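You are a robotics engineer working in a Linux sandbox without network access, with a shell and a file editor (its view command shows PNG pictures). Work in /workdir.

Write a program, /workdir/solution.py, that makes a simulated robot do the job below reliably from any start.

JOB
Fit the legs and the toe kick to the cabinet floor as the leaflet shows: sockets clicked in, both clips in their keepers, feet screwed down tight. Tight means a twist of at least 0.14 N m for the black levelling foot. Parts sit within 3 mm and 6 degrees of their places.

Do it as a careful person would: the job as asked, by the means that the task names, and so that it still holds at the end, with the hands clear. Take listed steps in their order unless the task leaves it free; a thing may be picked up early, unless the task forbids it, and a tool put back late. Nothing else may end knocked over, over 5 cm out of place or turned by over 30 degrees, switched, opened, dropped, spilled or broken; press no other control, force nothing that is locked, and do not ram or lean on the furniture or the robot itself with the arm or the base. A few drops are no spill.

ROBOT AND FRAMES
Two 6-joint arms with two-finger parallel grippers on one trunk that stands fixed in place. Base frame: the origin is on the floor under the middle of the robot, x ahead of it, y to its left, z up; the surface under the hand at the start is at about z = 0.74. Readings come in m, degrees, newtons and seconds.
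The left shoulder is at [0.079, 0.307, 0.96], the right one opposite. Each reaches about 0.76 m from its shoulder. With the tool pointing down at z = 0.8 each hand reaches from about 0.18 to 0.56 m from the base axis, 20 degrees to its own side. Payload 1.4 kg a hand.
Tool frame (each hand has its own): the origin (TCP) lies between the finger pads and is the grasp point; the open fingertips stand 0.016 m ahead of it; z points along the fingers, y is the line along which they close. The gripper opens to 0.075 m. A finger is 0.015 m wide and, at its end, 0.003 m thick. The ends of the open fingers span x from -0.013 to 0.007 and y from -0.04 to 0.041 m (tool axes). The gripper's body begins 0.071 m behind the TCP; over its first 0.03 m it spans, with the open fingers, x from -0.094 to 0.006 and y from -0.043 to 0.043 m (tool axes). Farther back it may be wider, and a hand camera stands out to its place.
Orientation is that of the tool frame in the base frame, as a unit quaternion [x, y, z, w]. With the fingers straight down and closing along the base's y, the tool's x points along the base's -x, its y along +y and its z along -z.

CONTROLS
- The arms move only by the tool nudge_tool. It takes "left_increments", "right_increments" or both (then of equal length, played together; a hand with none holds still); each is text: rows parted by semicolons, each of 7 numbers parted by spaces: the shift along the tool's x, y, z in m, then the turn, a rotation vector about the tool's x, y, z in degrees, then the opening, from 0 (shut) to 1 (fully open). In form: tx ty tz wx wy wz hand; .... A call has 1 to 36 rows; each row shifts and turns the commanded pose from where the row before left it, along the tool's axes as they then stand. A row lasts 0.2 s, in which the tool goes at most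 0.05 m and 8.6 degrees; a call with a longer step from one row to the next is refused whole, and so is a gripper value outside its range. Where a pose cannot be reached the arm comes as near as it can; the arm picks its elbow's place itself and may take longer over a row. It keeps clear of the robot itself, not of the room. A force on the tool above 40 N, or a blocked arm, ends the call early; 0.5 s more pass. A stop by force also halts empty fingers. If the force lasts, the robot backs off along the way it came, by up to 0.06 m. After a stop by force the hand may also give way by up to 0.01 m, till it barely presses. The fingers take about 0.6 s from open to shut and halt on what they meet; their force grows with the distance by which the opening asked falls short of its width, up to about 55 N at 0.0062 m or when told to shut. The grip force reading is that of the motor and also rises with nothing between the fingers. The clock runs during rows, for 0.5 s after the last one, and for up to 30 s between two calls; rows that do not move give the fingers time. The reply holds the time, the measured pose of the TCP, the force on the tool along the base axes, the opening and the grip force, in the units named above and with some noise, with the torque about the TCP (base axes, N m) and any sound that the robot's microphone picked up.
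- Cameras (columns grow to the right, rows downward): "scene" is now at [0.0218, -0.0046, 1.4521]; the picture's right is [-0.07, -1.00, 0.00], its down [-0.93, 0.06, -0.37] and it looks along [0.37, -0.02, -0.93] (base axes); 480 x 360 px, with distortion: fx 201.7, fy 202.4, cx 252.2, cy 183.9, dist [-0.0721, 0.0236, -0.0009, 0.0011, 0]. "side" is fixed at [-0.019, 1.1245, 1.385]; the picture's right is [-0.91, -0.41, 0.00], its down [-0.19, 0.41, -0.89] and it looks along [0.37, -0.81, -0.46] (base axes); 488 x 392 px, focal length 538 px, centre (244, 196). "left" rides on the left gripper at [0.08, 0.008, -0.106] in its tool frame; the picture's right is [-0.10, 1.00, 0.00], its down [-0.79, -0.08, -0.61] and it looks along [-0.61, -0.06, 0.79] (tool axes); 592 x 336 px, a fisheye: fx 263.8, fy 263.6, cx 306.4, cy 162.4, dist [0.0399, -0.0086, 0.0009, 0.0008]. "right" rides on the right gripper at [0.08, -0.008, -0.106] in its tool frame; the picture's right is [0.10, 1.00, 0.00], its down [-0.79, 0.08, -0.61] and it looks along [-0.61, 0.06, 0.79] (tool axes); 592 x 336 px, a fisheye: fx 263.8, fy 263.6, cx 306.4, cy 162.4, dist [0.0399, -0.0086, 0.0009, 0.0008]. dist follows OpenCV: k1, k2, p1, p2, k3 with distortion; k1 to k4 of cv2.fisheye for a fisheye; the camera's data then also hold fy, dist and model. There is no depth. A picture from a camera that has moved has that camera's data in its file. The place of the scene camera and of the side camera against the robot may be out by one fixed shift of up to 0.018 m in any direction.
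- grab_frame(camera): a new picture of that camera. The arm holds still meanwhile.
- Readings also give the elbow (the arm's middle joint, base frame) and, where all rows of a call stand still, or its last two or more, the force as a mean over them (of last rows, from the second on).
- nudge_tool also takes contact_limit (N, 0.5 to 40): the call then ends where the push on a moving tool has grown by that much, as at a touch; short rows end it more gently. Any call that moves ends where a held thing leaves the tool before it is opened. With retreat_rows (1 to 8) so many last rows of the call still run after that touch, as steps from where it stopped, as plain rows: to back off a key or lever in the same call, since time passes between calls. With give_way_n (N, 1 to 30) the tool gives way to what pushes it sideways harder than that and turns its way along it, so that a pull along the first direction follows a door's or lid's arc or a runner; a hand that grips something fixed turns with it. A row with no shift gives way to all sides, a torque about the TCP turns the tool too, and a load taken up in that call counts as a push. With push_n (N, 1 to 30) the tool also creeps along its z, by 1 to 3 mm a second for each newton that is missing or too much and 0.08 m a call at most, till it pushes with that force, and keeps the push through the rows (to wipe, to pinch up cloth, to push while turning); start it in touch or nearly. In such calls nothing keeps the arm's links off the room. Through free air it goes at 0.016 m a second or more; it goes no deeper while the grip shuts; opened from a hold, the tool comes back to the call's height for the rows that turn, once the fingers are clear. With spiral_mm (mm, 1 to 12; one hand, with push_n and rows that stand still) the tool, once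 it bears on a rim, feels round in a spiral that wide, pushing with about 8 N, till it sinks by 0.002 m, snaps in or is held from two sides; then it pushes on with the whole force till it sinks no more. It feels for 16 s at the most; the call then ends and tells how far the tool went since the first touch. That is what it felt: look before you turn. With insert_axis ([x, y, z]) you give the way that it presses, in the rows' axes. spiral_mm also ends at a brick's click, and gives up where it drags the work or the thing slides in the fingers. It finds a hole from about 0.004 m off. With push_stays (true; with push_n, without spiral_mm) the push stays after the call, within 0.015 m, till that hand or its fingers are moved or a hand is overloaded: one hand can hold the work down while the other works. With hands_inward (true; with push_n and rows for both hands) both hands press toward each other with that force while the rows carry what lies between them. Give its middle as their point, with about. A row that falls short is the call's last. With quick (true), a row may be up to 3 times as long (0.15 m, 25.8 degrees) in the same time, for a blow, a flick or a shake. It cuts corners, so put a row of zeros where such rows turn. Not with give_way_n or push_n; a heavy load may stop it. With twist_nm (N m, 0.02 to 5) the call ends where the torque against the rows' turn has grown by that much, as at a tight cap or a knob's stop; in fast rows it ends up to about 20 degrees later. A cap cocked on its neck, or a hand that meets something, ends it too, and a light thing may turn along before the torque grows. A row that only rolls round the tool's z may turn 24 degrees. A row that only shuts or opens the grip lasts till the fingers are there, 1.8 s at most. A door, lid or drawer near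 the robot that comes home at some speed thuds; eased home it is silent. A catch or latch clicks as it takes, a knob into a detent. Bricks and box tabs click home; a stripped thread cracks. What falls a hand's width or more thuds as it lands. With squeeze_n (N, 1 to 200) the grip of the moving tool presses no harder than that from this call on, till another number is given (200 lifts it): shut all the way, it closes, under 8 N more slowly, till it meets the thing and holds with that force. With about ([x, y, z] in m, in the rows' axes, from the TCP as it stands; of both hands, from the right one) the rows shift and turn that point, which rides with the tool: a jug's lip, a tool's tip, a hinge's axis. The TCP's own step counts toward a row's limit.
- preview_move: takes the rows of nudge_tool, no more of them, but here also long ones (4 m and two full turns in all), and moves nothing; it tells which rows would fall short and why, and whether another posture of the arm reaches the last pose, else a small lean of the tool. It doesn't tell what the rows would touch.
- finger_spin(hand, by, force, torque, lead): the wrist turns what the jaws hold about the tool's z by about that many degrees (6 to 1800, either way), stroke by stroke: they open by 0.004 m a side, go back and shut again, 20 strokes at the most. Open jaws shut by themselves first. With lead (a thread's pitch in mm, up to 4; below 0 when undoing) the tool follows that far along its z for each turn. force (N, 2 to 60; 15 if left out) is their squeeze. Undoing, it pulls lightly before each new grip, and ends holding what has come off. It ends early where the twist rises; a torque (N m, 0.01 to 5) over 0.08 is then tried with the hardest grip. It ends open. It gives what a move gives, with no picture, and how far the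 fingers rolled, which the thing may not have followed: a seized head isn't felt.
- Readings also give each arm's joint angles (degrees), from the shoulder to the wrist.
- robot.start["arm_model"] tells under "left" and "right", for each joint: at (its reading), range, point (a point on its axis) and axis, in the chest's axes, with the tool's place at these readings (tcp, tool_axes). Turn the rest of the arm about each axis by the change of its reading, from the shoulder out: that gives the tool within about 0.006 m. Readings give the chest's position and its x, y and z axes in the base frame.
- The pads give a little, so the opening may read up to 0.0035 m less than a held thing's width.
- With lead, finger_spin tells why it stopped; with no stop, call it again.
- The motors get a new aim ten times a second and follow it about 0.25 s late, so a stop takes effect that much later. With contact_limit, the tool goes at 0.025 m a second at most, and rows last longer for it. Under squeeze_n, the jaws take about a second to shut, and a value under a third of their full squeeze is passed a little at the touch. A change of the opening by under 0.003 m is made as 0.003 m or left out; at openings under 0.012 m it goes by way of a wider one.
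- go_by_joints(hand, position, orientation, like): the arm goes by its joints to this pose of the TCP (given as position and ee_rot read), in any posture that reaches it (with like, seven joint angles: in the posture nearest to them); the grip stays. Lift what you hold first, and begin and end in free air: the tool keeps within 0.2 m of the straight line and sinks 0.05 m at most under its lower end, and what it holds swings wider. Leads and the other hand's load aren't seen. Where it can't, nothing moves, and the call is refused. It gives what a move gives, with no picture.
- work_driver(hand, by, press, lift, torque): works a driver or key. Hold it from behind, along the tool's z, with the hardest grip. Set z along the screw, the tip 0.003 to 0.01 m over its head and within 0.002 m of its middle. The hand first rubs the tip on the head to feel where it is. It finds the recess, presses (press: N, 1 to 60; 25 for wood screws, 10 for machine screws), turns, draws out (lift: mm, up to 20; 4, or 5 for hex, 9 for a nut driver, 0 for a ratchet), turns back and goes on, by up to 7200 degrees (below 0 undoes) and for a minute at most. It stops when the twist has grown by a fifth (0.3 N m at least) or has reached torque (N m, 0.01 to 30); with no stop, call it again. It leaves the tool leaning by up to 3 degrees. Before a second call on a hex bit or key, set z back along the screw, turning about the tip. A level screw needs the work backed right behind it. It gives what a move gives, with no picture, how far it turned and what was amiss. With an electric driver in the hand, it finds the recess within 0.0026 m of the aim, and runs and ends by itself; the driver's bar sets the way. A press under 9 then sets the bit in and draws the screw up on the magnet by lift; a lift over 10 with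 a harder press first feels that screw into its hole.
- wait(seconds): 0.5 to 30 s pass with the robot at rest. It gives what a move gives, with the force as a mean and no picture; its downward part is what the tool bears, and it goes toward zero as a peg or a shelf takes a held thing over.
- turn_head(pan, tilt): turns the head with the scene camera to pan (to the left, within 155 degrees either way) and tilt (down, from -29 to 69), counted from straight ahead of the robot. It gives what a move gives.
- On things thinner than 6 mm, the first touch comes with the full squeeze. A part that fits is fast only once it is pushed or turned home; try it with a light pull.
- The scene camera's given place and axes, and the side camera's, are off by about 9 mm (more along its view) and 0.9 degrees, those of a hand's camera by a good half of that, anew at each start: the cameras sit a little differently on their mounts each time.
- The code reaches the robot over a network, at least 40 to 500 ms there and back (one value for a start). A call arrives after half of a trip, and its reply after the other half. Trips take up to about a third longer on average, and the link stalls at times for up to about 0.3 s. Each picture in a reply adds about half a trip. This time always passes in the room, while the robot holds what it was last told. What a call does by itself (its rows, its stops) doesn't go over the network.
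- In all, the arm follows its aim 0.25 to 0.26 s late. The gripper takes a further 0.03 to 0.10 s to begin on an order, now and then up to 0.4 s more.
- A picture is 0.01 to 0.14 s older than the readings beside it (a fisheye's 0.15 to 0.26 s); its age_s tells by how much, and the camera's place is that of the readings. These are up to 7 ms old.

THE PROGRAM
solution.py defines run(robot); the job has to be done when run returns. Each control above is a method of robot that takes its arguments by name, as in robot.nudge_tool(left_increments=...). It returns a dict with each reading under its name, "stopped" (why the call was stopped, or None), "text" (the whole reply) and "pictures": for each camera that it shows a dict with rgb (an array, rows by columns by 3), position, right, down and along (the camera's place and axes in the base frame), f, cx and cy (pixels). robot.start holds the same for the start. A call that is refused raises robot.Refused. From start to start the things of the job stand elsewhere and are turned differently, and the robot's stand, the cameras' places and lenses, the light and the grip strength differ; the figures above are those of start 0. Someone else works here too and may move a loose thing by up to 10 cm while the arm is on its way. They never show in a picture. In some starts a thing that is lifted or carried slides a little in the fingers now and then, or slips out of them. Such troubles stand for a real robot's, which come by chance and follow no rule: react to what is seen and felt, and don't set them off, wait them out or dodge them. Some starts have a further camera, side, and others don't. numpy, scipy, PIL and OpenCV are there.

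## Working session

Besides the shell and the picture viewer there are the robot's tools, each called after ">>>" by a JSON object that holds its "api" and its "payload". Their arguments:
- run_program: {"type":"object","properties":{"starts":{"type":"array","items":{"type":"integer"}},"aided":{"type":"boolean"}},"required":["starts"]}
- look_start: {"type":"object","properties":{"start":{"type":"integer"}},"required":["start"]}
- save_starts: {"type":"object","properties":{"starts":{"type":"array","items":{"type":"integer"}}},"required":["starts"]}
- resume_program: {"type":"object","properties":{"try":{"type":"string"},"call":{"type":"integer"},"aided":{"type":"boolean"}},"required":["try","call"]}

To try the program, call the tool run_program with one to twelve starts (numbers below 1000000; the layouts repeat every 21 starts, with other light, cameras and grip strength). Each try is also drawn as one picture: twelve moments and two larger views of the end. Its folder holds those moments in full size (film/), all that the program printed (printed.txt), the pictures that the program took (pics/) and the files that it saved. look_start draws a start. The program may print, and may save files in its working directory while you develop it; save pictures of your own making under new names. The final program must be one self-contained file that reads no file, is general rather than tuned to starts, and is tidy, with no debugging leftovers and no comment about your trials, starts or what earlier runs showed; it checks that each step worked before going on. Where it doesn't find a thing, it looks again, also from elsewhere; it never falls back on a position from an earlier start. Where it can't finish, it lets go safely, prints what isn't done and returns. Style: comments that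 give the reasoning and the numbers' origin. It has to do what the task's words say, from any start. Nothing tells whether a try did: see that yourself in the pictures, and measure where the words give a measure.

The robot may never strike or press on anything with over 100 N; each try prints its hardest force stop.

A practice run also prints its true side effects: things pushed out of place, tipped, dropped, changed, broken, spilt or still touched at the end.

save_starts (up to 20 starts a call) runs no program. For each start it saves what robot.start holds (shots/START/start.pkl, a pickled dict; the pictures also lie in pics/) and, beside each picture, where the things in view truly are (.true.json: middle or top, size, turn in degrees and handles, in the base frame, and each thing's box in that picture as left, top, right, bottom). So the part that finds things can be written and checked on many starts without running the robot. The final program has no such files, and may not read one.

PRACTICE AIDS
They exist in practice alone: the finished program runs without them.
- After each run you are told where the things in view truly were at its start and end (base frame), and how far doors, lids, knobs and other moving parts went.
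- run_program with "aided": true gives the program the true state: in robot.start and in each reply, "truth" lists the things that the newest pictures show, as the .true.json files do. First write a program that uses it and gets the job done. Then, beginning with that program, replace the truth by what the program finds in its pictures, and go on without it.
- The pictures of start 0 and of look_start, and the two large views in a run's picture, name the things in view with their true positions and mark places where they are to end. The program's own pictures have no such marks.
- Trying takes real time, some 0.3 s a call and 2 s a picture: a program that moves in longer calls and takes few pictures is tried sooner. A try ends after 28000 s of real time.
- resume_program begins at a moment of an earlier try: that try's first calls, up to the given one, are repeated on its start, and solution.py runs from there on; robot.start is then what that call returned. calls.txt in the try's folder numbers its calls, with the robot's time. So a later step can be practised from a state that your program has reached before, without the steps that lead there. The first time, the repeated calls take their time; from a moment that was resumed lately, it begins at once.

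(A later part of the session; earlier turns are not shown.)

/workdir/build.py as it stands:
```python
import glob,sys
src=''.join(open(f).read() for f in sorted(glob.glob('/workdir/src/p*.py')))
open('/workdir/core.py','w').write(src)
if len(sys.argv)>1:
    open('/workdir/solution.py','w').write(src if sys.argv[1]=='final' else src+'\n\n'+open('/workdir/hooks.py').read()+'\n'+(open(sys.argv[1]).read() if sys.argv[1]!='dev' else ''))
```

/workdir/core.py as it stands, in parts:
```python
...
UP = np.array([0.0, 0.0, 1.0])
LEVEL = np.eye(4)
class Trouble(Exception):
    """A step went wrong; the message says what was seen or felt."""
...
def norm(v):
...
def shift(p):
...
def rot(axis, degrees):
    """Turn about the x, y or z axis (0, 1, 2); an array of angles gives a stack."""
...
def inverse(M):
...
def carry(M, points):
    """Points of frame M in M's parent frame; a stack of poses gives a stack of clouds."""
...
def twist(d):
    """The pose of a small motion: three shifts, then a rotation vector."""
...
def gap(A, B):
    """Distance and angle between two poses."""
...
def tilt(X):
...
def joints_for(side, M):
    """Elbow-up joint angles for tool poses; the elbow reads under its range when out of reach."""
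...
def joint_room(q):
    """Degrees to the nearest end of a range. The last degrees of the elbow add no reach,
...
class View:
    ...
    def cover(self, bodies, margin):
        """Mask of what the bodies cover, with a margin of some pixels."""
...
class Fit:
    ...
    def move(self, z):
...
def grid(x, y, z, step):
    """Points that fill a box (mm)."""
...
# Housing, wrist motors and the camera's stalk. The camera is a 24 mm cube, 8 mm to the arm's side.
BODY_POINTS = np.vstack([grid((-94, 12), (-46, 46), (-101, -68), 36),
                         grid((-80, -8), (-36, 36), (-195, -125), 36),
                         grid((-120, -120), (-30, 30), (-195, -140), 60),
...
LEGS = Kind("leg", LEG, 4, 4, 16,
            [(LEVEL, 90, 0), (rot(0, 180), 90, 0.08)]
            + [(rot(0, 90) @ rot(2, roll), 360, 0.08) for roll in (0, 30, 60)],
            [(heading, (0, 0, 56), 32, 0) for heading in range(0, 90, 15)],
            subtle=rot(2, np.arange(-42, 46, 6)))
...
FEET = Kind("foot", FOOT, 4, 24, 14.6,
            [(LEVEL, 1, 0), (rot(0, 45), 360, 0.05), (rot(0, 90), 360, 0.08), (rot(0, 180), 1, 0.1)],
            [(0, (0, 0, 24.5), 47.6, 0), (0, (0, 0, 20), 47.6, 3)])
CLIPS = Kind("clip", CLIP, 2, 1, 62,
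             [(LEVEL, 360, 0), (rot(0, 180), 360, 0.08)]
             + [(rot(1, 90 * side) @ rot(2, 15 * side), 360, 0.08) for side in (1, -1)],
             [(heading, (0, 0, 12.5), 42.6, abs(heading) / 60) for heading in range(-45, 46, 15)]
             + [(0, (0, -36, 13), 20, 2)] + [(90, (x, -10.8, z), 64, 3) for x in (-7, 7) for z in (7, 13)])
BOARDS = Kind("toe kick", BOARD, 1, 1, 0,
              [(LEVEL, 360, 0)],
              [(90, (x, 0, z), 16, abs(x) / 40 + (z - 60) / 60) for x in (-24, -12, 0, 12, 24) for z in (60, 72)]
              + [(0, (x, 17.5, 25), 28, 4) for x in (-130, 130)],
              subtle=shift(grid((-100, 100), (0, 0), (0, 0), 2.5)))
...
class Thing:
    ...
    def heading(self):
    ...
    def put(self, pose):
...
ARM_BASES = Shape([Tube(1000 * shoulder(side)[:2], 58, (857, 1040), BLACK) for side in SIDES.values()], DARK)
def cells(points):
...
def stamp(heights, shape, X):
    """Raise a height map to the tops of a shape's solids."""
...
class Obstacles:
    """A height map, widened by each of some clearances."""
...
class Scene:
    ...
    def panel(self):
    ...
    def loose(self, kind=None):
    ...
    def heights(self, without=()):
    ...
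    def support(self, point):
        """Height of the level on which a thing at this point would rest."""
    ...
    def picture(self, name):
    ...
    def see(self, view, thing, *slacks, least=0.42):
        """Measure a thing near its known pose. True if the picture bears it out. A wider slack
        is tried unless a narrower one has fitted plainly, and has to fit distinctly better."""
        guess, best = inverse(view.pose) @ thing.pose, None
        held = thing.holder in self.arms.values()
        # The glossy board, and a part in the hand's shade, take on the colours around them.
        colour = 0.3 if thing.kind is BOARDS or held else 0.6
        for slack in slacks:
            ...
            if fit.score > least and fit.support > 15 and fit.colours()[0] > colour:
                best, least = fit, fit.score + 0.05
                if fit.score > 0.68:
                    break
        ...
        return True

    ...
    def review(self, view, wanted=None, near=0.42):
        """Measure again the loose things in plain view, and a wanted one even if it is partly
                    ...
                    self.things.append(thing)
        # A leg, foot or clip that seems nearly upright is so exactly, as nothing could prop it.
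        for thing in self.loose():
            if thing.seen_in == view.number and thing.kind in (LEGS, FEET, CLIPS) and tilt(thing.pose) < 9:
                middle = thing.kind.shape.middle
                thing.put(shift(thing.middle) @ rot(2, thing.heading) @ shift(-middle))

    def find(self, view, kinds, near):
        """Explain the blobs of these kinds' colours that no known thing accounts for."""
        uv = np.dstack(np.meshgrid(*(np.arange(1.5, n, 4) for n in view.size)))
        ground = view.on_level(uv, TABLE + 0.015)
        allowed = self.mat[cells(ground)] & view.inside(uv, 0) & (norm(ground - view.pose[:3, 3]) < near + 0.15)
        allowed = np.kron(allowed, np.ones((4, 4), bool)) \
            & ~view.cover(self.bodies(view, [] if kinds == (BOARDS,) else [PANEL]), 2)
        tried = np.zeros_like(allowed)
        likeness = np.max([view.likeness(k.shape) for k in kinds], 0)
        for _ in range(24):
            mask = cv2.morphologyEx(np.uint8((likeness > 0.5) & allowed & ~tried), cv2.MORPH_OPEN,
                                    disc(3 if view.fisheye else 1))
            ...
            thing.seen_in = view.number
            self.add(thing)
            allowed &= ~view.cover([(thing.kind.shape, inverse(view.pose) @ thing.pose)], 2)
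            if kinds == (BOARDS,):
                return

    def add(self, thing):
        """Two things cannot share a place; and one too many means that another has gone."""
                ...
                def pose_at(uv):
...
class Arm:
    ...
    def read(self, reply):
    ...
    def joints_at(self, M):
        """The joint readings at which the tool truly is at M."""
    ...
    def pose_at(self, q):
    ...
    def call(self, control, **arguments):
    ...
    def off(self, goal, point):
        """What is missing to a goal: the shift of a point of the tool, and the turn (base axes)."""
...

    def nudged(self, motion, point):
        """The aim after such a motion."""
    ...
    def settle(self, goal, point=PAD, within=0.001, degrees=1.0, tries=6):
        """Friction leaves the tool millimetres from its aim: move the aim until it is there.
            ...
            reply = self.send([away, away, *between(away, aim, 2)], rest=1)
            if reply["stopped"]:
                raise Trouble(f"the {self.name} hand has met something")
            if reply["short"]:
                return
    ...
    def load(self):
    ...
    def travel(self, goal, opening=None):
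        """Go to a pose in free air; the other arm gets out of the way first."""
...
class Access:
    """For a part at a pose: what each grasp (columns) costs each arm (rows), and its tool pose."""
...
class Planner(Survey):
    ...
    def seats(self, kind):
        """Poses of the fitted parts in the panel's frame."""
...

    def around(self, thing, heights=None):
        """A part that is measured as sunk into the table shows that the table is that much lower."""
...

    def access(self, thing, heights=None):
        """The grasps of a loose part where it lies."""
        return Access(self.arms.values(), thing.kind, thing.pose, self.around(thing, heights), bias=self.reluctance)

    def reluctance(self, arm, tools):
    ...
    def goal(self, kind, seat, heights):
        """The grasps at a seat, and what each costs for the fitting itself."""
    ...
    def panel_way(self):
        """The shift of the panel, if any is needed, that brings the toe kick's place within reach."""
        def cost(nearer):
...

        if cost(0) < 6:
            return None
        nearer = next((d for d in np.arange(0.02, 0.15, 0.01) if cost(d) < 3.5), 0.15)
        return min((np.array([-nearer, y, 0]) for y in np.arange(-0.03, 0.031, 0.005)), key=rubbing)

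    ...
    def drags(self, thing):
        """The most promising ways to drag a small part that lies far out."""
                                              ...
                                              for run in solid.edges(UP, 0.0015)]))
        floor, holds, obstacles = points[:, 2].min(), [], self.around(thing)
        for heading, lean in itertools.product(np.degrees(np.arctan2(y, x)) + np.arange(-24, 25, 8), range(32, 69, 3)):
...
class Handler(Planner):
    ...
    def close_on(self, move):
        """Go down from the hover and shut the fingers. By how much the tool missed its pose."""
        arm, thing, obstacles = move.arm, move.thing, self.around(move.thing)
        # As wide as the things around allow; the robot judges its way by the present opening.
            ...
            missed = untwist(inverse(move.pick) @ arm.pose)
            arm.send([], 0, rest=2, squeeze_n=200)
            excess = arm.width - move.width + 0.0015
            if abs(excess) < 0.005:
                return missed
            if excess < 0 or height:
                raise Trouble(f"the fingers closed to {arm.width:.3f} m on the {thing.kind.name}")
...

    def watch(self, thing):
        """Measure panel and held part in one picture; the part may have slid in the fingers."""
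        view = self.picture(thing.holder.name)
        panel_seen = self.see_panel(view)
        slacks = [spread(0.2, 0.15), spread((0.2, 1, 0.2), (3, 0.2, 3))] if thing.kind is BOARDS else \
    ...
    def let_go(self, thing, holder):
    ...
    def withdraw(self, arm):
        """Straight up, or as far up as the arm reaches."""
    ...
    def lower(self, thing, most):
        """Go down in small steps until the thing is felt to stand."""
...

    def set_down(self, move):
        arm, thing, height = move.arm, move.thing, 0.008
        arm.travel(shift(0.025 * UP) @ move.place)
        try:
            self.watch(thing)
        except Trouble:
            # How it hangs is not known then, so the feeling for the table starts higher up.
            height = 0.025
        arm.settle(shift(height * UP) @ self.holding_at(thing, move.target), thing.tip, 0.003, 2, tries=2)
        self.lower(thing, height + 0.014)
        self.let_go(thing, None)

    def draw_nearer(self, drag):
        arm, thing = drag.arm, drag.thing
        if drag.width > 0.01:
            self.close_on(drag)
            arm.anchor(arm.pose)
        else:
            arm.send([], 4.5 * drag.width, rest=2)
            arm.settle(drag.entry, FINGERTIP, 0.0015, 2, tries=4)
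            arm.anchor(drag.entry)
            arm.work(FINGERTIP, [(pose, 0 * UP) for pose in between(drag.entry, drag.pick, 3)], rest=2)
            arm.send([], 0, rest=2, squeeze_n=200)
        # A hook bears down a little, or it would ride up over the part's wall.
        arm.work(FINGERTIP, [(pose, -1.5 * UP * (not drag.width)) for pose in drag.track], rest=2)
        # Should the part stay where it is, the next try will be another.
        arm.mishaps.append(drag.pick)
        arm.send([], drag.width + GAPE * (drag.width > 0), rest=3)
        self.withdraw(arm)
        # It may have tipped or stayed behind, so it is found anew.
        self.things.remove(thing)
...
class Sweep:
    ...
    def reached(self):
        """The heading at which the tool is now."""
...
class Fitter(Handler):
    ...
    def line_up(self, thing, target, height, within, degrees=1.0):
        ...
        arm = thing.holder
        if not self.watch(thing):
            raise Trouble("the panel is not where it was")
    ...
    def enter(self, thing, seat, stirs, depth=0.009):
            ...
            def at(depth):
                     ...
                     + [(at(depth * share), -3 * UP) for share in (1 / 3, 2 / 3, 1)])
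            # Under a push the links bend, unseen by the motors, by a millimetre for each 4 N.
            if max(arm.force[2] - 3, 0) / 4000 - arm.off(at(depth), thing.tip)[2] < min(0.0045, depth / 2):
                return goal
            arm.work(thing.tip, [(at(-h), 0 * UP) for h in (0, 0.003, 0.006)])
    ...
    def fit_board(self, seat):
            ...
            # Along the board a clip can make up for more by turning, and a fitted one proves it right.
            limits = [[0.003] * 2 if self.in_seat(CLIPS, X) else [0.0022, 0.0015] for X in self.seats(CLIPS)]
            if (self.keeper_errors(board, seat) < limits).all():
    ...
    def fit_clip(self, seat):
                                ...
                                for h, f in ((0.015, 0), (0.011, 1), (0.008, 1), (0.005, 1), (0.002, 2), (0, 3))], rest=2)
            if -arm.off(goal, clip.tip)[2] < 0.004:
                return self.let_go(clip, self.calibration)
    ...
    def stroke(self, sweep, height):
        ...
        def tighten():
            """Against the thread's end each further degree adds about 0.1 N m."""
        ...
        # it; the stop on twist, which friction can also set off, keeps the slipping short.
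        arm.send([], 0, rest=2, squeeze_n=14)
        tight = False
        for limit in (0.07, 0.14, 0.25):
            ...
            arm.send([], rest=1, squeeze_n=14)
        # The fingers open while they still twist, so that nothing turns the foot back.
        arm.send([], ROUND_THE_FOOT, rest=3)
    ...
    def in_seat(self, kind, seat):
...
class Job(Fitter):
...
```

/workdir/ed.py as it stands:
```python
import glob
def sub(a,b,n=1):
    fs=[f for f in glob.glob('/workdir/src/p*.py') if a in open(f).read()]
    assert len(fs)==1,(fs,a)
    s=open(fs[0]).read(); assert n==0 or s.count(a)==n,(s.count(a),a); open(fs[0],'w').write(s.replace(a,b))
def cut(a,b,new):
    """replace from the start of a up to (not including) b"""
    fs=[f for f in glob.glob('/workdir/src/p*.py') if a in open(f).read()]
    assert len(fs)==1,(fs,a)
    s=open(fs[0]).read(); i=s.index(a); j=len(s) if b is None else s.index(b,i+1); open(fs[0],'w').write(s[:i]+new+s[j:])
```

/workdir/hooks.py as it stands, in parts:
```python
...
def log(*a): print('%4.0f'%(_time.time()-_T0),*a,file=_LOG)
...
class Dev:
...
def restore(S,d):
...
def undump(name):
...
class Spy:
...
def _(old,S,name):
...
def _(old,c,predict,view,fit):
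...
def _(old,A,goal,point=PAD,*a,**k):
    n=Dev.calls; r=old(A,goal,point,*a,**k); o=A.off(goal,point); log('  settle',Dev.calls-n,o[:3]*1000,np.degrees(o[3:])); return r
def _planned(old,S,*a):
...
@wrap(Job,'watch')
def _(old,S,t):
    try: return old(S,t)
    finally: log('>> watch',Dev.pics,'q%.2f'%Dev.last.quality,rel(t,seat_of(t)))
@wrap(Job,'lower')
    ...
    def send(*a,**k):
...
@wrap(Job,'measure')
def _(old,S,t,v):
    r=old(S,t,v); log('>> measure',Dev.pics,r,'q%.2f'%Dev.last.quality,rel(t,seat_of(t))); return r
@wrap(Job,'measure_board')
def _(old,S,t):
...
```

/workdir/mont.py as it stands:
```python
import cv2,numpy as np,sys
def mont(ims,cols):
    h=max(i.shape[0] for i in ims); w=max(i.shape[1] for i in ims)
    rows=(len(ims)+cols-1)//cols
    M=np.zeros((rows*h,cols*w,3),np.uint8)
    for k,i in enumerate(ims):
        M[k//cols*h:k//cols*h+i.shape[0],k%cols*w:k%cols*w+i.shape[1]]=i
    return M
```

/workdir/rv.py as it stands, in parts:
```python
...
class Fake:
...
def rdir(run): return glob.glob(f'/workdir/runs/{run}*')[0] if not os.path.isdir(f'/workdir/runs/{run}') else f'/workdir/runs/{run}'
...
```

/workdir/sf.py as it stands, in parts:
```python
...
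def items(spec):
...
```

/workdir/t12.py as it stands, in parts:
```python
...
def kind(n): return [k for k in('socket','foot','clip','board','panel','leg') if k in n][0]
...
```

```bash
cd /workdir && cat > ed17.py <<'E'
from ed import *
# 1 hand model
sub('''BODY_POINTS = np.vstack([grid((-94, 12), (-46, 46), (-101, -68), 36),
''','''BODY_POINTS = np.vstack([grid((-94, 12), (-46, 46), (-68, -68), 23),
                         grid((-94, 12), (-46, 46), (-101, -101), 46),
''')
# 2 settle / close_on
sub('''            if reply["stopped"]:
                raise Trouble(f"the {self.name} hand has met something")
''','''            # Friction alone reads as up to some 15 N.
            if reply["stopped"] or norm(self.force) > 26:
                self.send([shift(0.015 * UP) @ self.read_pose], rest=1)
                raise Trouble(f"the {self.name} hand has met something")
''')
sub('''            arm.send([], 0, rest=2, squeeze_n=200)
            excess = arm.width - move.width + 0.0015
            if abs(excess) < 0.005:
                return missed
''','''            if norm(missed[:3]) > 0.007:
                raise Trouble(f"the fingers do not get down to the {thing.kind.name}")
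            stopped = arm.send([], 0, rest=2, squeeze_n=200)["stopped"]
            excess = arm.width - move.width + 0.0015
            if abs(excess) < 0.005 and not stopped:
                return missed
''')
# 3 set_down
cut('    def set_down(self, move):','    def draw_nearer','''    def set_down(self, move):
        arm, thing, target, height = move.arm, move.thing, move.target, 0.008
        points, floor = thing.kind.points, self.support(target[:3, 3])
        arm.travel(shift(0.025 * UP) @ move.place)
        view = self.picture(arm.name)
        try:
            self.watch(thing, view)
        except Trouble:
            # How it hangs is not known then, so the feeling for the table starts higher up.
            height = 0.025
        else:
            self.review(view)
            if self.heights()[cells(carry(target, points))].max() > floor + 0.004:
                raise Trouble(f"the place for the {thing.kind.name} is no longer free")
        # The hand makes up for the lean that the part has taken, if it can, but not for its heading.
        righted = twist([0, 0, 0, *np.cross((move.place @ thing.X)[:3, 2], target[:3, 2])])
        for turn in (righted, LEVEL):
            hanging = carry(turn @ move.place @ thing.X, points)
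            way = carry(target, points).mean(0) - hanging.mean(0)
            pose = shift([*way[:2], floor + height - hanging[:, 2].min()]) @ turn @ move.place
            if joint_room(arm.joints_at(pose)) > 0 and gap(pose, move.place)[1] < 15:
                break
        arm.settle(pose, thing.tip, 0.003, 2, tries=2)
        self.lower(thing, height + 0.014)
        if carry(thing.pose, points)[:, 2].min() > floor + height + 0.002:
            self.withdraw(arm)
            raise Trouble(f"something is under the {thing.kind.name}")
        self.let_go(thing, None)

''')
sub('''    def watch(self, thing):
        """Measure panel and held part in one picture; the part may have slid in the fingers."""
        view = self.picture(thing.holder.name)
''','''    def watch(self, thing, view):
        """Measure panel and held part in one picture; the part may have slid in the fingers."""
''')
sub("if not self.watch(thing):","if not self.watch(thing, self.picture(arm.name)):")
# 4 strokes
cut('''        arm.send([], 0, rest=2, squeeze_n=14)
        tight = False''','''        # The fingers open while they still twist''','''        # That stop needs the turn in pieces, as it takes its direction from the whole call.
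        arm.send([], 0, rest=2, squeeze_n=14)
        tight, limits, last = False, [0.07, 0.14, 0.25], sweep.headings[-1]
        while limits and now > last and not tight and abs(arm.width - FEET.widths[0]) < 0.005:
            start, now = now, max(now - (120 if sunk(now) > 0.003 else 45), last)
            if turn(sweep.way(start, now), 2, twist_nm=limits[0])["short"] or arm.torque[2] > 0.2:
                now, limits = sweep.reached(), limits[1:]
                tight = tighten()
                now = sweep.reached()
                if not tight:
                    arm.send([], rest=1, squeeze_n=14)
''')
# 5 clip
sub('''            # Under a push the links bend, unseen by the motors, by a millimetre for each 4 N.
            if max(arm.force[2] - 3, 0) / 4000 - arm.off(at(depth), thing.tip)[2] < min(0.0045, depth / 2):
''','''            if arm.height_over(at(depth), thing.tip) < min(0.0045, depth / 2):
''')
sub("if -arm.off(goal, clip.tip)[2] < 0.004:","if arm.height_over(goal, clip.tip) < 0.0042:")
sub('''    def nudged(self''','''    def height_over(self, goal, point):
        """Under a push the links bend, unseen by the motors, by a millimetre for each 4 N."""
        return max(self.force[2] - 3, 0) / 4000 - self.off(goal, point)[2]

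    def nudged(self''')
# 6
sub("best, least = fit, fit.score + 0.05","best, least = fit, fit.score + (0.13 if held else 0.05)")
# 7
cut('''        # A leg, foot or clip that seems nearly upright''','''    def find(self''','''        for thing in self.loose():
            if thing.seen_in == view.number:
                self.ground(view, thing)

    def ground(self, view, thing):
        """Correct a thing's measured pose by how it has to rest."""
        # A leg, foot or clip that seems nearly upright is so exactly, as nothing could prop it.
        if thing.kind in (LEGS, FEET, CLIPS) and tilt(thing.pose) < 9:
            middle = thing.kind.shape.middle
            thing.put(shift(thing.middle) @ rot(2, thing.heading) @ shift(-middle))
        # If it seems sunk, either the distance or the camera's height is off: half each.
        points, sight = carry(thing.pose, thing.kind.points), view.pose[:3, 3] - thing.middle
        sunk = max(0, min(map(self.support, points[::8])) - points[:, 2].min())
        thing.put(shift(sunk * (sight / sight[2] + UP) / 2) @ thing.pose)

''')
cut('    def around(self, thing','    def access(self','')
sub('''        return Access(self.arms.values(), thing.kind, thing.pose, self.around(thing, heights), bias=self.reluctance)
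''','''        obstacles = Obstacles(self.heights([thing]) if heights is None else heights)
        return Access(self.arms.values(), thing.kind, thing.pose, obstacles, bias=self.reluctance)
''')
sub("[], self.around(thing)","[], Obstacles(self.heights([thing]))")
sub("self.around(move.thing)","Obstacles(self.heights([move.thing]))")
sub('''            self.add(thing)
''','''            self.add(thing)
''')
sub('''            allowed &= ~view.cover([(thing.kind.shape, inverse(view.pose) @ thing.pose)], 2)
''','''            allowed &= ~view.cover([(thing.kind.shape, inverse(view.pose) @ thing.pose)], 2)
            self.ground(view, thing)
''')
# 8
sub("limits = [[0.003] * 2 if self.in_seat(CLIPS, X) else [0.0022, 0.0015]","limits = [[0.0027, 0.003] if self.in_seat(CLIPS, X) else [0.0018, 0.0015]")
E
python3 ed17.py && sed -i 's/^def _(old,S,t):\n    try: return old(S,t)//' hooks.py && python3 - <<'E'
s=open('/workdir/hooks.py').read()
s=s.replace("def _(old,S,t):\n    try: return old(S,t)\n","def _(old,S,t,v):\n    try: return old(S,t,v)\n")
s=s.replace("log('  settle',Dev.calls-n,o[:3]*1000,np.degrees(o[3:]))","log('  settle',Dev.calls-n,o[:3]*1000,np.degrees(o[3:]),'F%.0f'%norm(A.force))")
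open('/workdir/hooks.py','w').write(s)
E
python3 build.py && python3 lint.py 130; cat tp.py | head -40; grep -h "work.*F \[" runs/047*/log.txt | grep -i -A0 "" | head -0; for d in runs/047*; do grep -B3 -E "== result clip|let_go" $d/log.txt | head -0; done; grep -E "STEP clip|>>   work|result clip" runs/047_start110/log.txt | sed 's/  */ /g' | awk '/STEP clip/{p=1} p{print} /result clip/{p=0}' | cut -c1-140 | head -30
```

```text
unbound []
unused []
no such attr []
long [] lines 2698
from rv import *
import rv; rv.log=lambda *a:None
import time
def hp(M,arm):
    q=arm.joints_at(M); return 'lean%.0f room%.0f roll%.0f'%(180-tilt(M),joint_room(q),q[5])
for run in sys.argv[1:]:
    S=Job(Fake()); restore(S,undump(rdir(run)+'/survey.gz')); print('=====',run,S.panel[:2,3]*1000,yaw(S.panel))
    for a in S.arms.values(): a.joints=joints_for(a.side,a.home); a.read_pose=a.home
    stamp(S.fixed,ARM_BASES,LEVEL)
    def aside(t):
        t0=time.time(); m=S.plan_aside(t)
        if isinstance(m,Drag): print('aside DRAG',t.kind.name,np.round(t.middle*1000),m.cost,hp(m.pick,m.arm),m.way*1000); t.put(shift(m.way)@t.pose)
        else: print('aside',t.kind.name,np.round(t.middle*1000),m.arm.name,'c%.1f w%d'%(m.cost,t.kind.costs[m.index[1]]),hp(m.pick,m.arm),'->',hp(m.place,m.arm),np.round(m.target[:2,3]*1000),'y%.0f %.1fs'%(yaw(m.target),time.time()-t0)); t.put(m.target)
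    S.put_aside=aside
    class Stop(Exception): pass
    def park(): raise Stop
    for a in S.arms.values(): a.park=park
    try: S.gather()
    except Trouble as e: print('FAIL gather',e)
    for kind in (SOCKETS,LEGS,BOARDS,CLIPS,FEET):
        if kind is LEGS and S.panel_way() is not None:
            way=S.panel_way(); print('aside: WAY',way*1000)
            try: rv.checkpoint=lambda *a:None; S.draw_panel(way)
            except Stop: S.calibration.panel=shift(way)@S.calibration.panel
            except Trouble as e: print('FAIL draw',e)
        for seat in sorted(S.seats(kind),key=lambda X:-(S.panel@X)[0,3]):
            out=[];t0=time.time()
            for _ in range(6):
                try: m=S.plan(kind,S.panel@seat)
                except Trouble as e:
                    out.append('FAIL '+str(e))
                    if S.loose(kind): t=S.loose(kind)[0]; out.append(str(t.middle*1000)); t.put(S.panel@seat); t.hand_to(S.calibration)
                    break
                if isinstance(m,Drag):
                    out.append('DRAG %s c%.1f w%.0f %s %s'%(np.round(m.thing.middle*1000),m.cost,m.width*1000,hp(m.pick,m.arm),m.way*1000)); m.thing.put(shift(m.way)@m.thing.pose); continue
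                out.append('%s c%.1f w%d %s -> %s%s'%(m.arm.name[0],m.cost,kind.costs[m.index[1]],hp(m.pick,m.arm),hp(m.place,m.arm),'' if m.final else ' at %s'%np.round(m.target[:2,3]*100).astype(int)))
                m.thing.put(m.target)
                if m.final: m.thing.hand_to(S.calibration); break
            if len(out)>1 or m.cost>11 or os.environ.get('V'): print(kind.name,np.round((S.panel@seat)[:2,3]*100).astype(int),' | '.join(out),'%.1fs'%(time.time()-t0))
 721 == STEP clip [470. 167.] call 472 t1044 cpu85
 810 >> work 526 [-3. 1.8 52. ] [ 0.2 1.1 -0.7] F [ 0. -1. 0.7] T [0.03, 0.03, -0.01] w40.8
 812 >> work 527 [-1.8 0.4 17.6] [ 0.1 0.4 -0.7] F [-0.8 -0.9 1. ] T [0.02, 0.0, 0.02] w40.8
 815 >> work 528 [-0.5 2.6 5.5] [ 0.8 0.2 -0.6] F [ 1.2 0.9 13. ] T [0.23, 0.28, -0.03] w40.8
 816 >> work 529 [-0.7 3. 11.2] [ 0.8 0.3 -0.7] F [-0.6 0. -2. ] T [-0.03, -0.05, 0.0] w40.8
 819 >> work 530 [-1.1 2.7 4.8] [0.8 0.3 1.1] F [ 2.2 0.8 12.2] T [0.22, 0.29, -0.02] w40.8
 821 >> work 531 [-1.5 3.4 11.6] [0.7 0.4 1.1] F [ 0.8 0.2 -3.4] T [-0.03, -0.08, 0.0] w40.8
 824 >> work 532 [-1.1 3.2 4. ] [ 0.6 0.4 -1.9] F [ 3.4 0.2 14.7] T [0.27, 0.1, -0.02] w40.8
 849 == STEP clip [470. 167.] call 552 t1265 cpu101
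 884 >> work 574 [-1.2 1.5 52.1] [ 0.3 1.2 -0.5] F [0.1 0.5 1. ] T [0.05, 0.03, 0.06] w39.8
 886 >> work 575 [-1. 1.2 16.6] [ 0.3 1. -0.4] F [-1.3 0.1 1.6] T [-0.01, 0.04, -0.02] w39.8
 888 >> work 576 [-1.2 0.6 0.5] [ 0.4 0.7 -0.4] F [ 0.5 -0.8 7.8] T [0.07, -0.15, -0.03] w39.8
 893 == result clip True [-0.5 -0.7 3.7] [ 0.8 2.3 -0.7] TRUE [ 0.5 -0.1 0. ] y-0 t0
 904 == STEP clip [468. -93.] call 588 t1352 cpu106
 980 >> work 639 [-0.1 1.1 51.3] [-0. 0.2 -0.5] F [1.6 1.8 0.3] T [-0.02, 0.07, 0.04] w40.8
 982 >> work 640 [-0.4 0.6 19.8] [-0.1 0.4 -0.5] F [ 0. -0.2 0.7] T [0.0, 0.05, 0.03] w40.8
 984 >> work 641 [-0. 0.5 0.9] [-0. 0.5 -0.5] F [-3.5 -1.9 2.2] T [-0.01, -0.06, -0.01] w40.8
 990 == result clip True [2.2 0.5 1.1] [ 0.5 -1.8 0.3] TRUE [1.5 0.1 0. ] y-1 t0
```

```bash
cd /workdir && cat > t61.py <<'E'
from rv import *
import rv,glob; rv.log=lambda *a:None
best={}
for f in sorted(glob.glob('runs/*/survey.gz')):
    best[int(f.split('start')[1].split('/')[0].split('_')[0])%21]=f
for l,f in sorted(best.items()):
    S=Job(Fake()); restore(S,undump(f))
    for a in S.arms.values(): a.joints=joints_for(a.side,a.home); a.read_pose=a.home
    stamp(S.fixed,ARM_BASES,LEVEL)
    seat=S.panel@S.seats(BOARDS)[0]
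    out=[]
    for d in (np.arange(0,0.15,0.02) if seat[0,3]>0.48 else [0]):
        g,c=S.goal(BOARDS,shift([-d,0,0])@seat,S.fixed); i=np.unravel_index(c.argmin(),c.shape)
        out.append('%.0f:%.1f/l%.0f'%(1000*(seat[0,3]-d),c.min(),180-tilt(g.tools[i])))
    w=S.panel_way()
    print(l,f[5:-10],np.round(seat[:2,3]*1000),' '.join(out),None if w is None else w*1000)
E
python3 t61.py
```

```text
0 047_start105 [411. -64.] 411:0.8/l0 None
1 047_start106 [347.  50.] 347:0.6/l0 None
2 047_start107 [514.  96.] 514:1.7/l7 494:1.3/l7 474:1.0/l7 454:0.9/l0 434:0.8/l0 414:0.7/l0 394:0.6/l0 374:0.6/l0 None
3 047_start108 [359.  40.] 359:0.6/l0 None
4 047_start109 [369. -74.] 369:0.6/l0 None
5 047_start110 [414.  37.] 414:0.8/l0 None
6 047_start111 [349.  56.] 349:0.6/l0 None
7 031_start7 [363. -81.] 363:0.6/l0 None
8 019_start8 [303.  39.] 303:0.5/l0 None
9 031_start9 [387. -57.] 387:0.7/l0 None
10 031_start10 [407.  45.] 407:0.8/l0 None
11 031_start11 [318.  21.] 318:0.5/l0 None
12 031_start12 [551. -64.] 551:2.5/l15 531:2.1/l8 511:2.0/l15 491:1.5/l8 471:1.1/l8 451:1.0/l8 431:0.8/l0 411:0.7/l0 None
13 041_start55 [417.  41.] 417:0.8/l0 None
14 047_start119 [625.  94.] 625:inf/l180 605:inf/l180 585:inf/l180 565:6.2/l30 545:2.4/l15 525:1.7/l8 505:1.5/l8 485:1.2/l8 [-70.   0.   0.]
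15 039_start36 [357.  25.] 357:0.6/l0 None
16 039_start37 [362. -77.] 362:0.6/l0 None
17 038_start17 [311.  90.] 311:0.6/l0 None
18 039_start39 [309.  40.] 309:0.5/l0 None
19 039_start40 [314. -47.] 314:0.5/l0 None
20 039_start41 [642. -22.] 642:inf/l180 622:inf/l180 602:inf/l180 582:20.5/l53 562:3.9/l23 542:3.2/l15 522:3.0/l23 502:2.3/l15 [-90.   0.   0.]
```

```bash
cd /workdir && cat > ed18.py <<'E'
from ed import *
sub('''        if cost(0) < 6:
            return None
        nearer = next((d for d in np.arange(0.02, 0.15, 0.01) if cost(d) < 3.5), 0.15)
''','''        # These costs stand for some 25 and 15 degrees of lean. The soft arms pull 12 mm short.
        if cost(0) < 4.5:
            return None
        nearer = 0.012 + next((d for d in np.arange(0.01, 0.13, 0.01) if cost(d) < 3.3), 0.13)
''')
E
python3 ed18.py && python3 build.py dev && python3 t61.py | grep -E "^(14|20|12) " && python3 tp.py 047_start105 047_start119 039_start41 047_start110 2>&1 | cut -c1-220
```

```text
12 031_start12 [551. -64.] 551:2.5/l15 531:2.1/l8 511:2.0/l15 491:1.5/l8 471:1.1/l8 451:1.0/l8 431:0.8/l0 411:0.7/l0 None
14 047_start119 [625.  94.] 625:inf/l180 605:inf/l180 585:inf/l180 565:6.2/l30 545:2.4/l15 525:1.7/l8 505:1.5/l8 485:1.2/l8 [-92.   0.   0.]
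20 039_start41 [642. -22.] 642:inf/l180 622:inf/l180 602:inf/l180 582:20.5/l53 562:3.9/l23 542:3.2/l15 522:3.0/l23 502:2.3/l15 [-112.    0.    0.]
===== 047_start105 [510.6 -72.6] -94.70121486421293
aside foot [692.  58. 755.] left c8.9 w0 lean52 room9 roll-9 -> lean52 room30 roll9 [600. 160.] y0 0.2s
socket [60  5] r c11.6 w0 lean8 room22 roll3 -> lean8 room16 roll-28 at [46 -8] | l c6.7 w0 lean30 room13 roll40 -> lean30 room6 roll16 0.4s
socket [ 46 -20] DRAG [ 783. -346.  755.] c35.5 w0 lean56 room4 roll97 [-108.3   72.     0. ] | r c11.4 w0 lean45 room13 roll-21 -> lean45 room27 roll65 at [46 -8] | r c1.2 w0 lean8 room16 roll-28 -> lean7 room24 roll-19
clip [48  6] l c11.5 w0 lean30 room14 roll-42 -> lean30 room21 roll68 at [34 10] | l c3.7 w0 lean15 room14 roll-104 -> lean15 room19 roll22 0.9s
clip [ 46 -20] DRAG [ 680. -411.  748.] c34.1 w4 lean68 room24 roll-81 [-139.6  -10.     0. ] | r c4.0 w0 lean0 room12 roll-106 -> lean0 room18 roll9 0.1s
foot [ 58 -21] l c11.4 w0 lean22 room10 roll-3 -> lean22 room26 roll14 at [34  0] | r c5.1 w0 lean22 room27 roll-17 -> lean22 room10 roll-1 0.3s
foot [ 46 -20] l c6.9 w0 lean8 room19 roll80 -> lean8 room26 roll-83 at [34  0] | r c1.8 w0 lean8 room17 roll101 -> lean7 room21 roll-5 0.2s
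===== 047_start119 [525.4 102.8] 85.21928586196205
socket [58 23] r c9.2 w0 lean23 room21 roll11 -> lean22 room9 roll-4 at [46 10] | l c2.4 w0 lean15 room23 roll72 -> lean15 room11 roll3 0.5s
socket [46 24] r c7.7 w0 lean22 room22 roll57 -> lean22 room9 roll-4 at [46 10] | l c1.0 w0 lean0 room20 roll67 -> lean0 room23 roll4 0.4s
socket [43 -2] DRAG [ 782. -165.  756.] c35.7 w0 lean53 room4 roll95 [-68.8 -12.9   0. ] | r c12.3 w0 lean45 room6 roll-14 -> lean45 room27 roll-52 at [ 52 -28] | r c1.4 w0 lean8 room18 roll37 -> lean8 room17 roll-43 0.6
aside: WAY [-92.   0.   0.]
aside toe kick [322. 115. 779.] right c3.1 w0 lean14 room17 roll33 -> lean15 room30 roll-9 [ 460. -260.] y180 1.4s
toe kick [53  9] r c11.4 w0 lean38 room16 roll-10 -> lean38 room10 roll15 at [28 30] | l c2.5 w0 lean8 room13 roll-74 -> lean8 room11 roll102 1.7s
clip [49 23] r c11.4 w0 lean38 room8 roll1 -> lean38 room29 roll-33 at [42  6] | l c2.5 w0 lean8 room25 roll76 -> lean8 room22 roll5 0.8s
clip [47 -3] FAIL no clip can be taken | [798.6 360.8 747.4] 0.1s
===== 039_start41 [542.5 -25.1] 91.86404254116168
socket [58 11] r c9.5 w0 lean23 room14 roll49 -> lean22 room26 roll-35 at [46 -4] | l c3.5 w0 lean22 room16 roll41 -> lean22 room11 roll23 0.5s
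aside: WAY [-112.    0.    0.]
aside toe kick [305.  63. 783.] left c1.0 w0 lean0 room28 roll-37 -> lean0 room30 roll-27 [240.   0.] y-90 1.4s
aside leg [ 284. -201.  781.] right c1.1 w0 lean8 room20 roll-29 -> lean8 room16 roll-26 [ 260. -240.] y0 0.3s
aside leg [381.  71. 780.] left c1.3 w0 lean0 room24 roll-6 -> lean0 room22 roll-7 [320. 200.] y45 0.3s
foot [ 48 -15] l c7.7 w0 lean22 room10 roll2 -> lean22 room29 roll-1 at [38  0] | r c1.6 w0 lean8 room23 roll-1 -> lean7 room20 roll24 0.4s
===== 047_start110 [513.4  36.4] -90.54027557076711
socket [59 17] r c8.6 w0 lean15 room13 roll-9 -> lean15 room17 roll34 at [34 10] | l c3.0 w0 lean22 room20 roll-55 -> lean22 room15 roll14 1.1s
socket [59 -9] r c14.9 w0 lean44 room6 roll-4 -> lean45 room29 roll61 at [ 50 -42] | r c4.4 w0 lean30 room30 roll-32 -> lean30 room12 roll-22 0.7s
socket [47 17] r c12.3 w0 lean53 room12 roll15 -> lean52 room27 roll4 at [48  2] | l c1.4 w0 lean0 room14 roll-96 -> lean0 room20 roll16 0.4s
socket [47 -9] DRAG [ 790. -237.  756.] c33.2 w0 lean59 room5 roll96 [-114.8  -80.1    0. ] | r c10.5 w0 lean37 room7 roll15 -> lean38 room27 roll-29 at [ 50 -44] | r c1.5 w0 lean8 room17 roll58 -> lean7 room17 roll-28 0
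clip [47 17] r c8.3 w0 lean15 room29 roll-8 -> lean15 room29 roll-47 at [34  0] | l c2.9 w0 lean15 room29 roll48 -> lean15 room29 roll18 0.9s
clip [47 -9] l c10.4 w0 lean30 room11 roll53 -> lean30 room29 roll-16 at [ 32 -10] | r c3.0 w0 lean8 room23 roll94 -> lean7 room16 roll-28 0.9s
foot [59 -9] l c11.5 w0 lean0 room21 roll-4 -> lean0 room18 roll-41 at [30 18] | r c6.8 w0 lean30 room22 roll-4 -> lean30 room9 roll-8 0.3s
```

```bash
cd /workdir && sed -i 's/^    stamp(S.fixed,ARM_BASES,LEVEL)$/    stamp(S.fixed,ARM_BASES,LEVEL)\n    for t in S.things: t.put(shift(max(0,TABLE-carry(t.pose,t.kind.points)[:,2].min())*UP)@t.pose)/' tp.py && python3 tp.py 047_start119 2>&1 | cut -c1-220 | tail -4
```

```text
aside toe kick [322. 115. 785.] right c3.2 w0 lean14 room16 roll33 -> lean15 room30 roll-9 [ 460. -260.] y180 1.4s
toe kick [53  9] r c11.4 w0 lean38 room16 roll-10 -> lean38 room10 roll15 at [28 30] | l c2.5 w0 lean8 room13 roll-74 -> lean8 room11 roll102 1.4s
clip [49 23] r c11.4 w0 lean38 room8 roll1 -> lean38 room29 roll-33 at [42  6] | l c2.5 w0 lean8 room25 roll76 -> lean8 room22 roll5 0.8s
clip [47 -3] l c14.9 w3 lean38 room12 roll-2 -> lean38 room18 roll18 at [ 32 -22] | r c3.7 w0 lean0 room21 roll-5 -> lean0 room15 roll103 0.8s
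```

```bash
cd /workdir && cat > t62.py <<'E'
from rv import *
import rv; rv.log=lambda *a:None
S=Job(Fake()); restore(S,undump(rdir('047_start119')+'/survey.gz'))
for t in S.things: print(t.kind.name,np.round(t.middle*1000),'%.0f'%tilt(t.pose),'%.2f'%t.seen_from)
E
python3 t62.py; grep "== survey" runs/047_start119/log.txt | cut -c1-900; python3 -c "
import json,glob
for t in json.load(open('shots/14/pics/000_scene.true.json'))['things']: print(t['name'],t['centre'],t['yaw'],t['tilt'])"
```

```text
toe kick [322. 115. 779.] 2 0.77
socket [ 557. -392.  757.] 0 0.30
socket [ 595. -258.  759.] 2 0.40
leg [ 490. -347.  781.] 0 0.34
clip [ 698. -259.  750.] 0 0.39
socket [ 406. -329.  759.] 0 0.29
leg [ 312. -149.  781.] 0 0.34
socket [ 782. -165.  756.] 0 0.30
foot [525. 366. 761.] 0 0.36
leg [597. 423. 781.] 0 0.33
leg [626. 346. 779.] 0 0.34
foot [553. 567. 760.] 0 0.37
foot [383. 351. 762.] 0 0.29
foot [403. 574. 759.] 0 0.38
clip [799. 361. 747.] 0 0.29
 106 == survey panel err [ 0.4  0.8 -0.2] 0.2 15 [] toe kick [ 3  2 -3] y-0 t2/0 d0.77; socket [1 1 1] y1 t0/0 d0.30; socket [0 0 1] y-0 t2/3 d0.40; leg [0 2 2] y-15 t0/0 d0.34; clip [1 2 0] y0 t0/0 d0.39; socket [0 1 3] y-0 t0/0 d0.29; leg [ 0 -1  2] y2 t0/0 d0.34; socket [1 2 0] y-1 t0/0 d0.30; foot [-7 -1  6] y0 t0/0 d0.36; leg [-2 -1  2] y-2 t0/0 d0.33; leg [0 0 0] y1 t0/0 d0.34; foot [-4 -5  5] y0 t0/0 d0.37; foot [-4 -1  7] y0 t0/0 d0.29; foot [-3 -4  4] y0 t0/0 d0.38; clip [ -5 -12  -3] y-87 t0/0 d0.29
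cabinet floor panel [0.525, 0.102, 0.749] 85.0 0
grey cabinet leg [0.599, 0.424, 0.779] -3.0 0
grey cabinet leg [0.626, 0.346, 0.779] -67.0 0
grey cabinet leg [0.312, -0.148, 0.779] 110.0 0
grey cabinet leg [0.49, -0.349, 0.779] 51.0 0
blue toe kick clip [0.804, 0.373, 0.75] 98.0 0
blue toe kick clip [0.697, -0.261, 0.75] 129.0 0
brown toe kick board [0.319, 0.113, 0.782] -84.0 0
black leg socket [0.406, -0.33, 0.756] -36.0 0
black levelling foot [0.387, 0.352, 0.755] 163.0 0
black leg socket [0.781, -0.167, 0.756] -1.0 0
black levelling foot [0.557, 0.572, 0.755] 68.0 0
black leg socket [0.556, -0.393, 0.756] 94.0 0
black levelling foot [0.532, 0.367, 0.755] -141.0 0
black leg socket [0.595, -0.258, 0.758] 94.0 3
black levelling foot [0.406, 0.578, 0.755] 65.0 0
```

```bash
cd /workdir && cat > t62.py <<'E'
from rv import *
import rv; rv.log=lambda *a:None
S=Job(Fake()); restore(S,undump(rdir('047_start119')+'/survey.gz'))
for a in S.arms.values(): a.joints=joints_for(a.side,a.home); a.read_pose=a.home
t=S.things[-1]; t.put(shift(0.003*UP)@t.pose)
A=S.access(t); print(A.costs.min()); i=np.unravel_index(A.costs.argmin(),A.costs.shape); M=A.tools[i]; arm=list(S.arms.values())[i[0]]
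print(M[:3,3],180-tilt(M),arm.joints_at(M),arm.pose_at(arm.joints_at(M))[:3,3],S.calibration.x[12:18])
print([ (d.cost,d.way) for d in S.drags(t)][:3])
E
python3 t62.py; V=1 python3 tp.py 047_start119 | grep -E "clip|aside" | cut -c1-200
```

```text
inf
[0.8 0.4 0.7] 180.0 [   8.1  121.1 -201.7   80.7   -0.8  133. ] [0.  0.3 1. ] [-0. -0. -0. -0. -0.  0.]
[(np.float64(36.900239474288696), array([-0.1,  0.1,  0. ])), (np.float64(37.48187287514904), array([-0.1,  0.1,  0. ])), (np.float64(37.63724845683274), array([-0.1,  0.1,  0. ]))]
aside DRAG clip [799. 361. 750.] 36.90240369449655 lean53 room4 roll93 [-84.8  70.    0. ]
aside DRAG clip [714. 431. 750.] 35.33005343934249 lean44 room4 roll64 [-57.3  18.    0. ]
aside: WAY [-92.   0.   0.]
aside toe kick [322. 115. 785.] right c3.2 w0 lean14 room16 roll33 -> lean15 room30 roll-9 [ 460. -260.] y180 1.4s
clip [49 23] r c11.4 w0 lean38 room8 roll1 -> lean38 room29 roll-33 at [42  6] | l c2.5 w0 lean8 room25 roll76 -> lean8 room22 roll5 0.9s
clip [47 -3] l c14.9 w3 lean38 room12 roll-2 -> lean38 room18 roll18 at [ 32 -22] | r c3.7 w0 lean0 room21 roll-5 -> lean0 room15 roll103 0.9s
```

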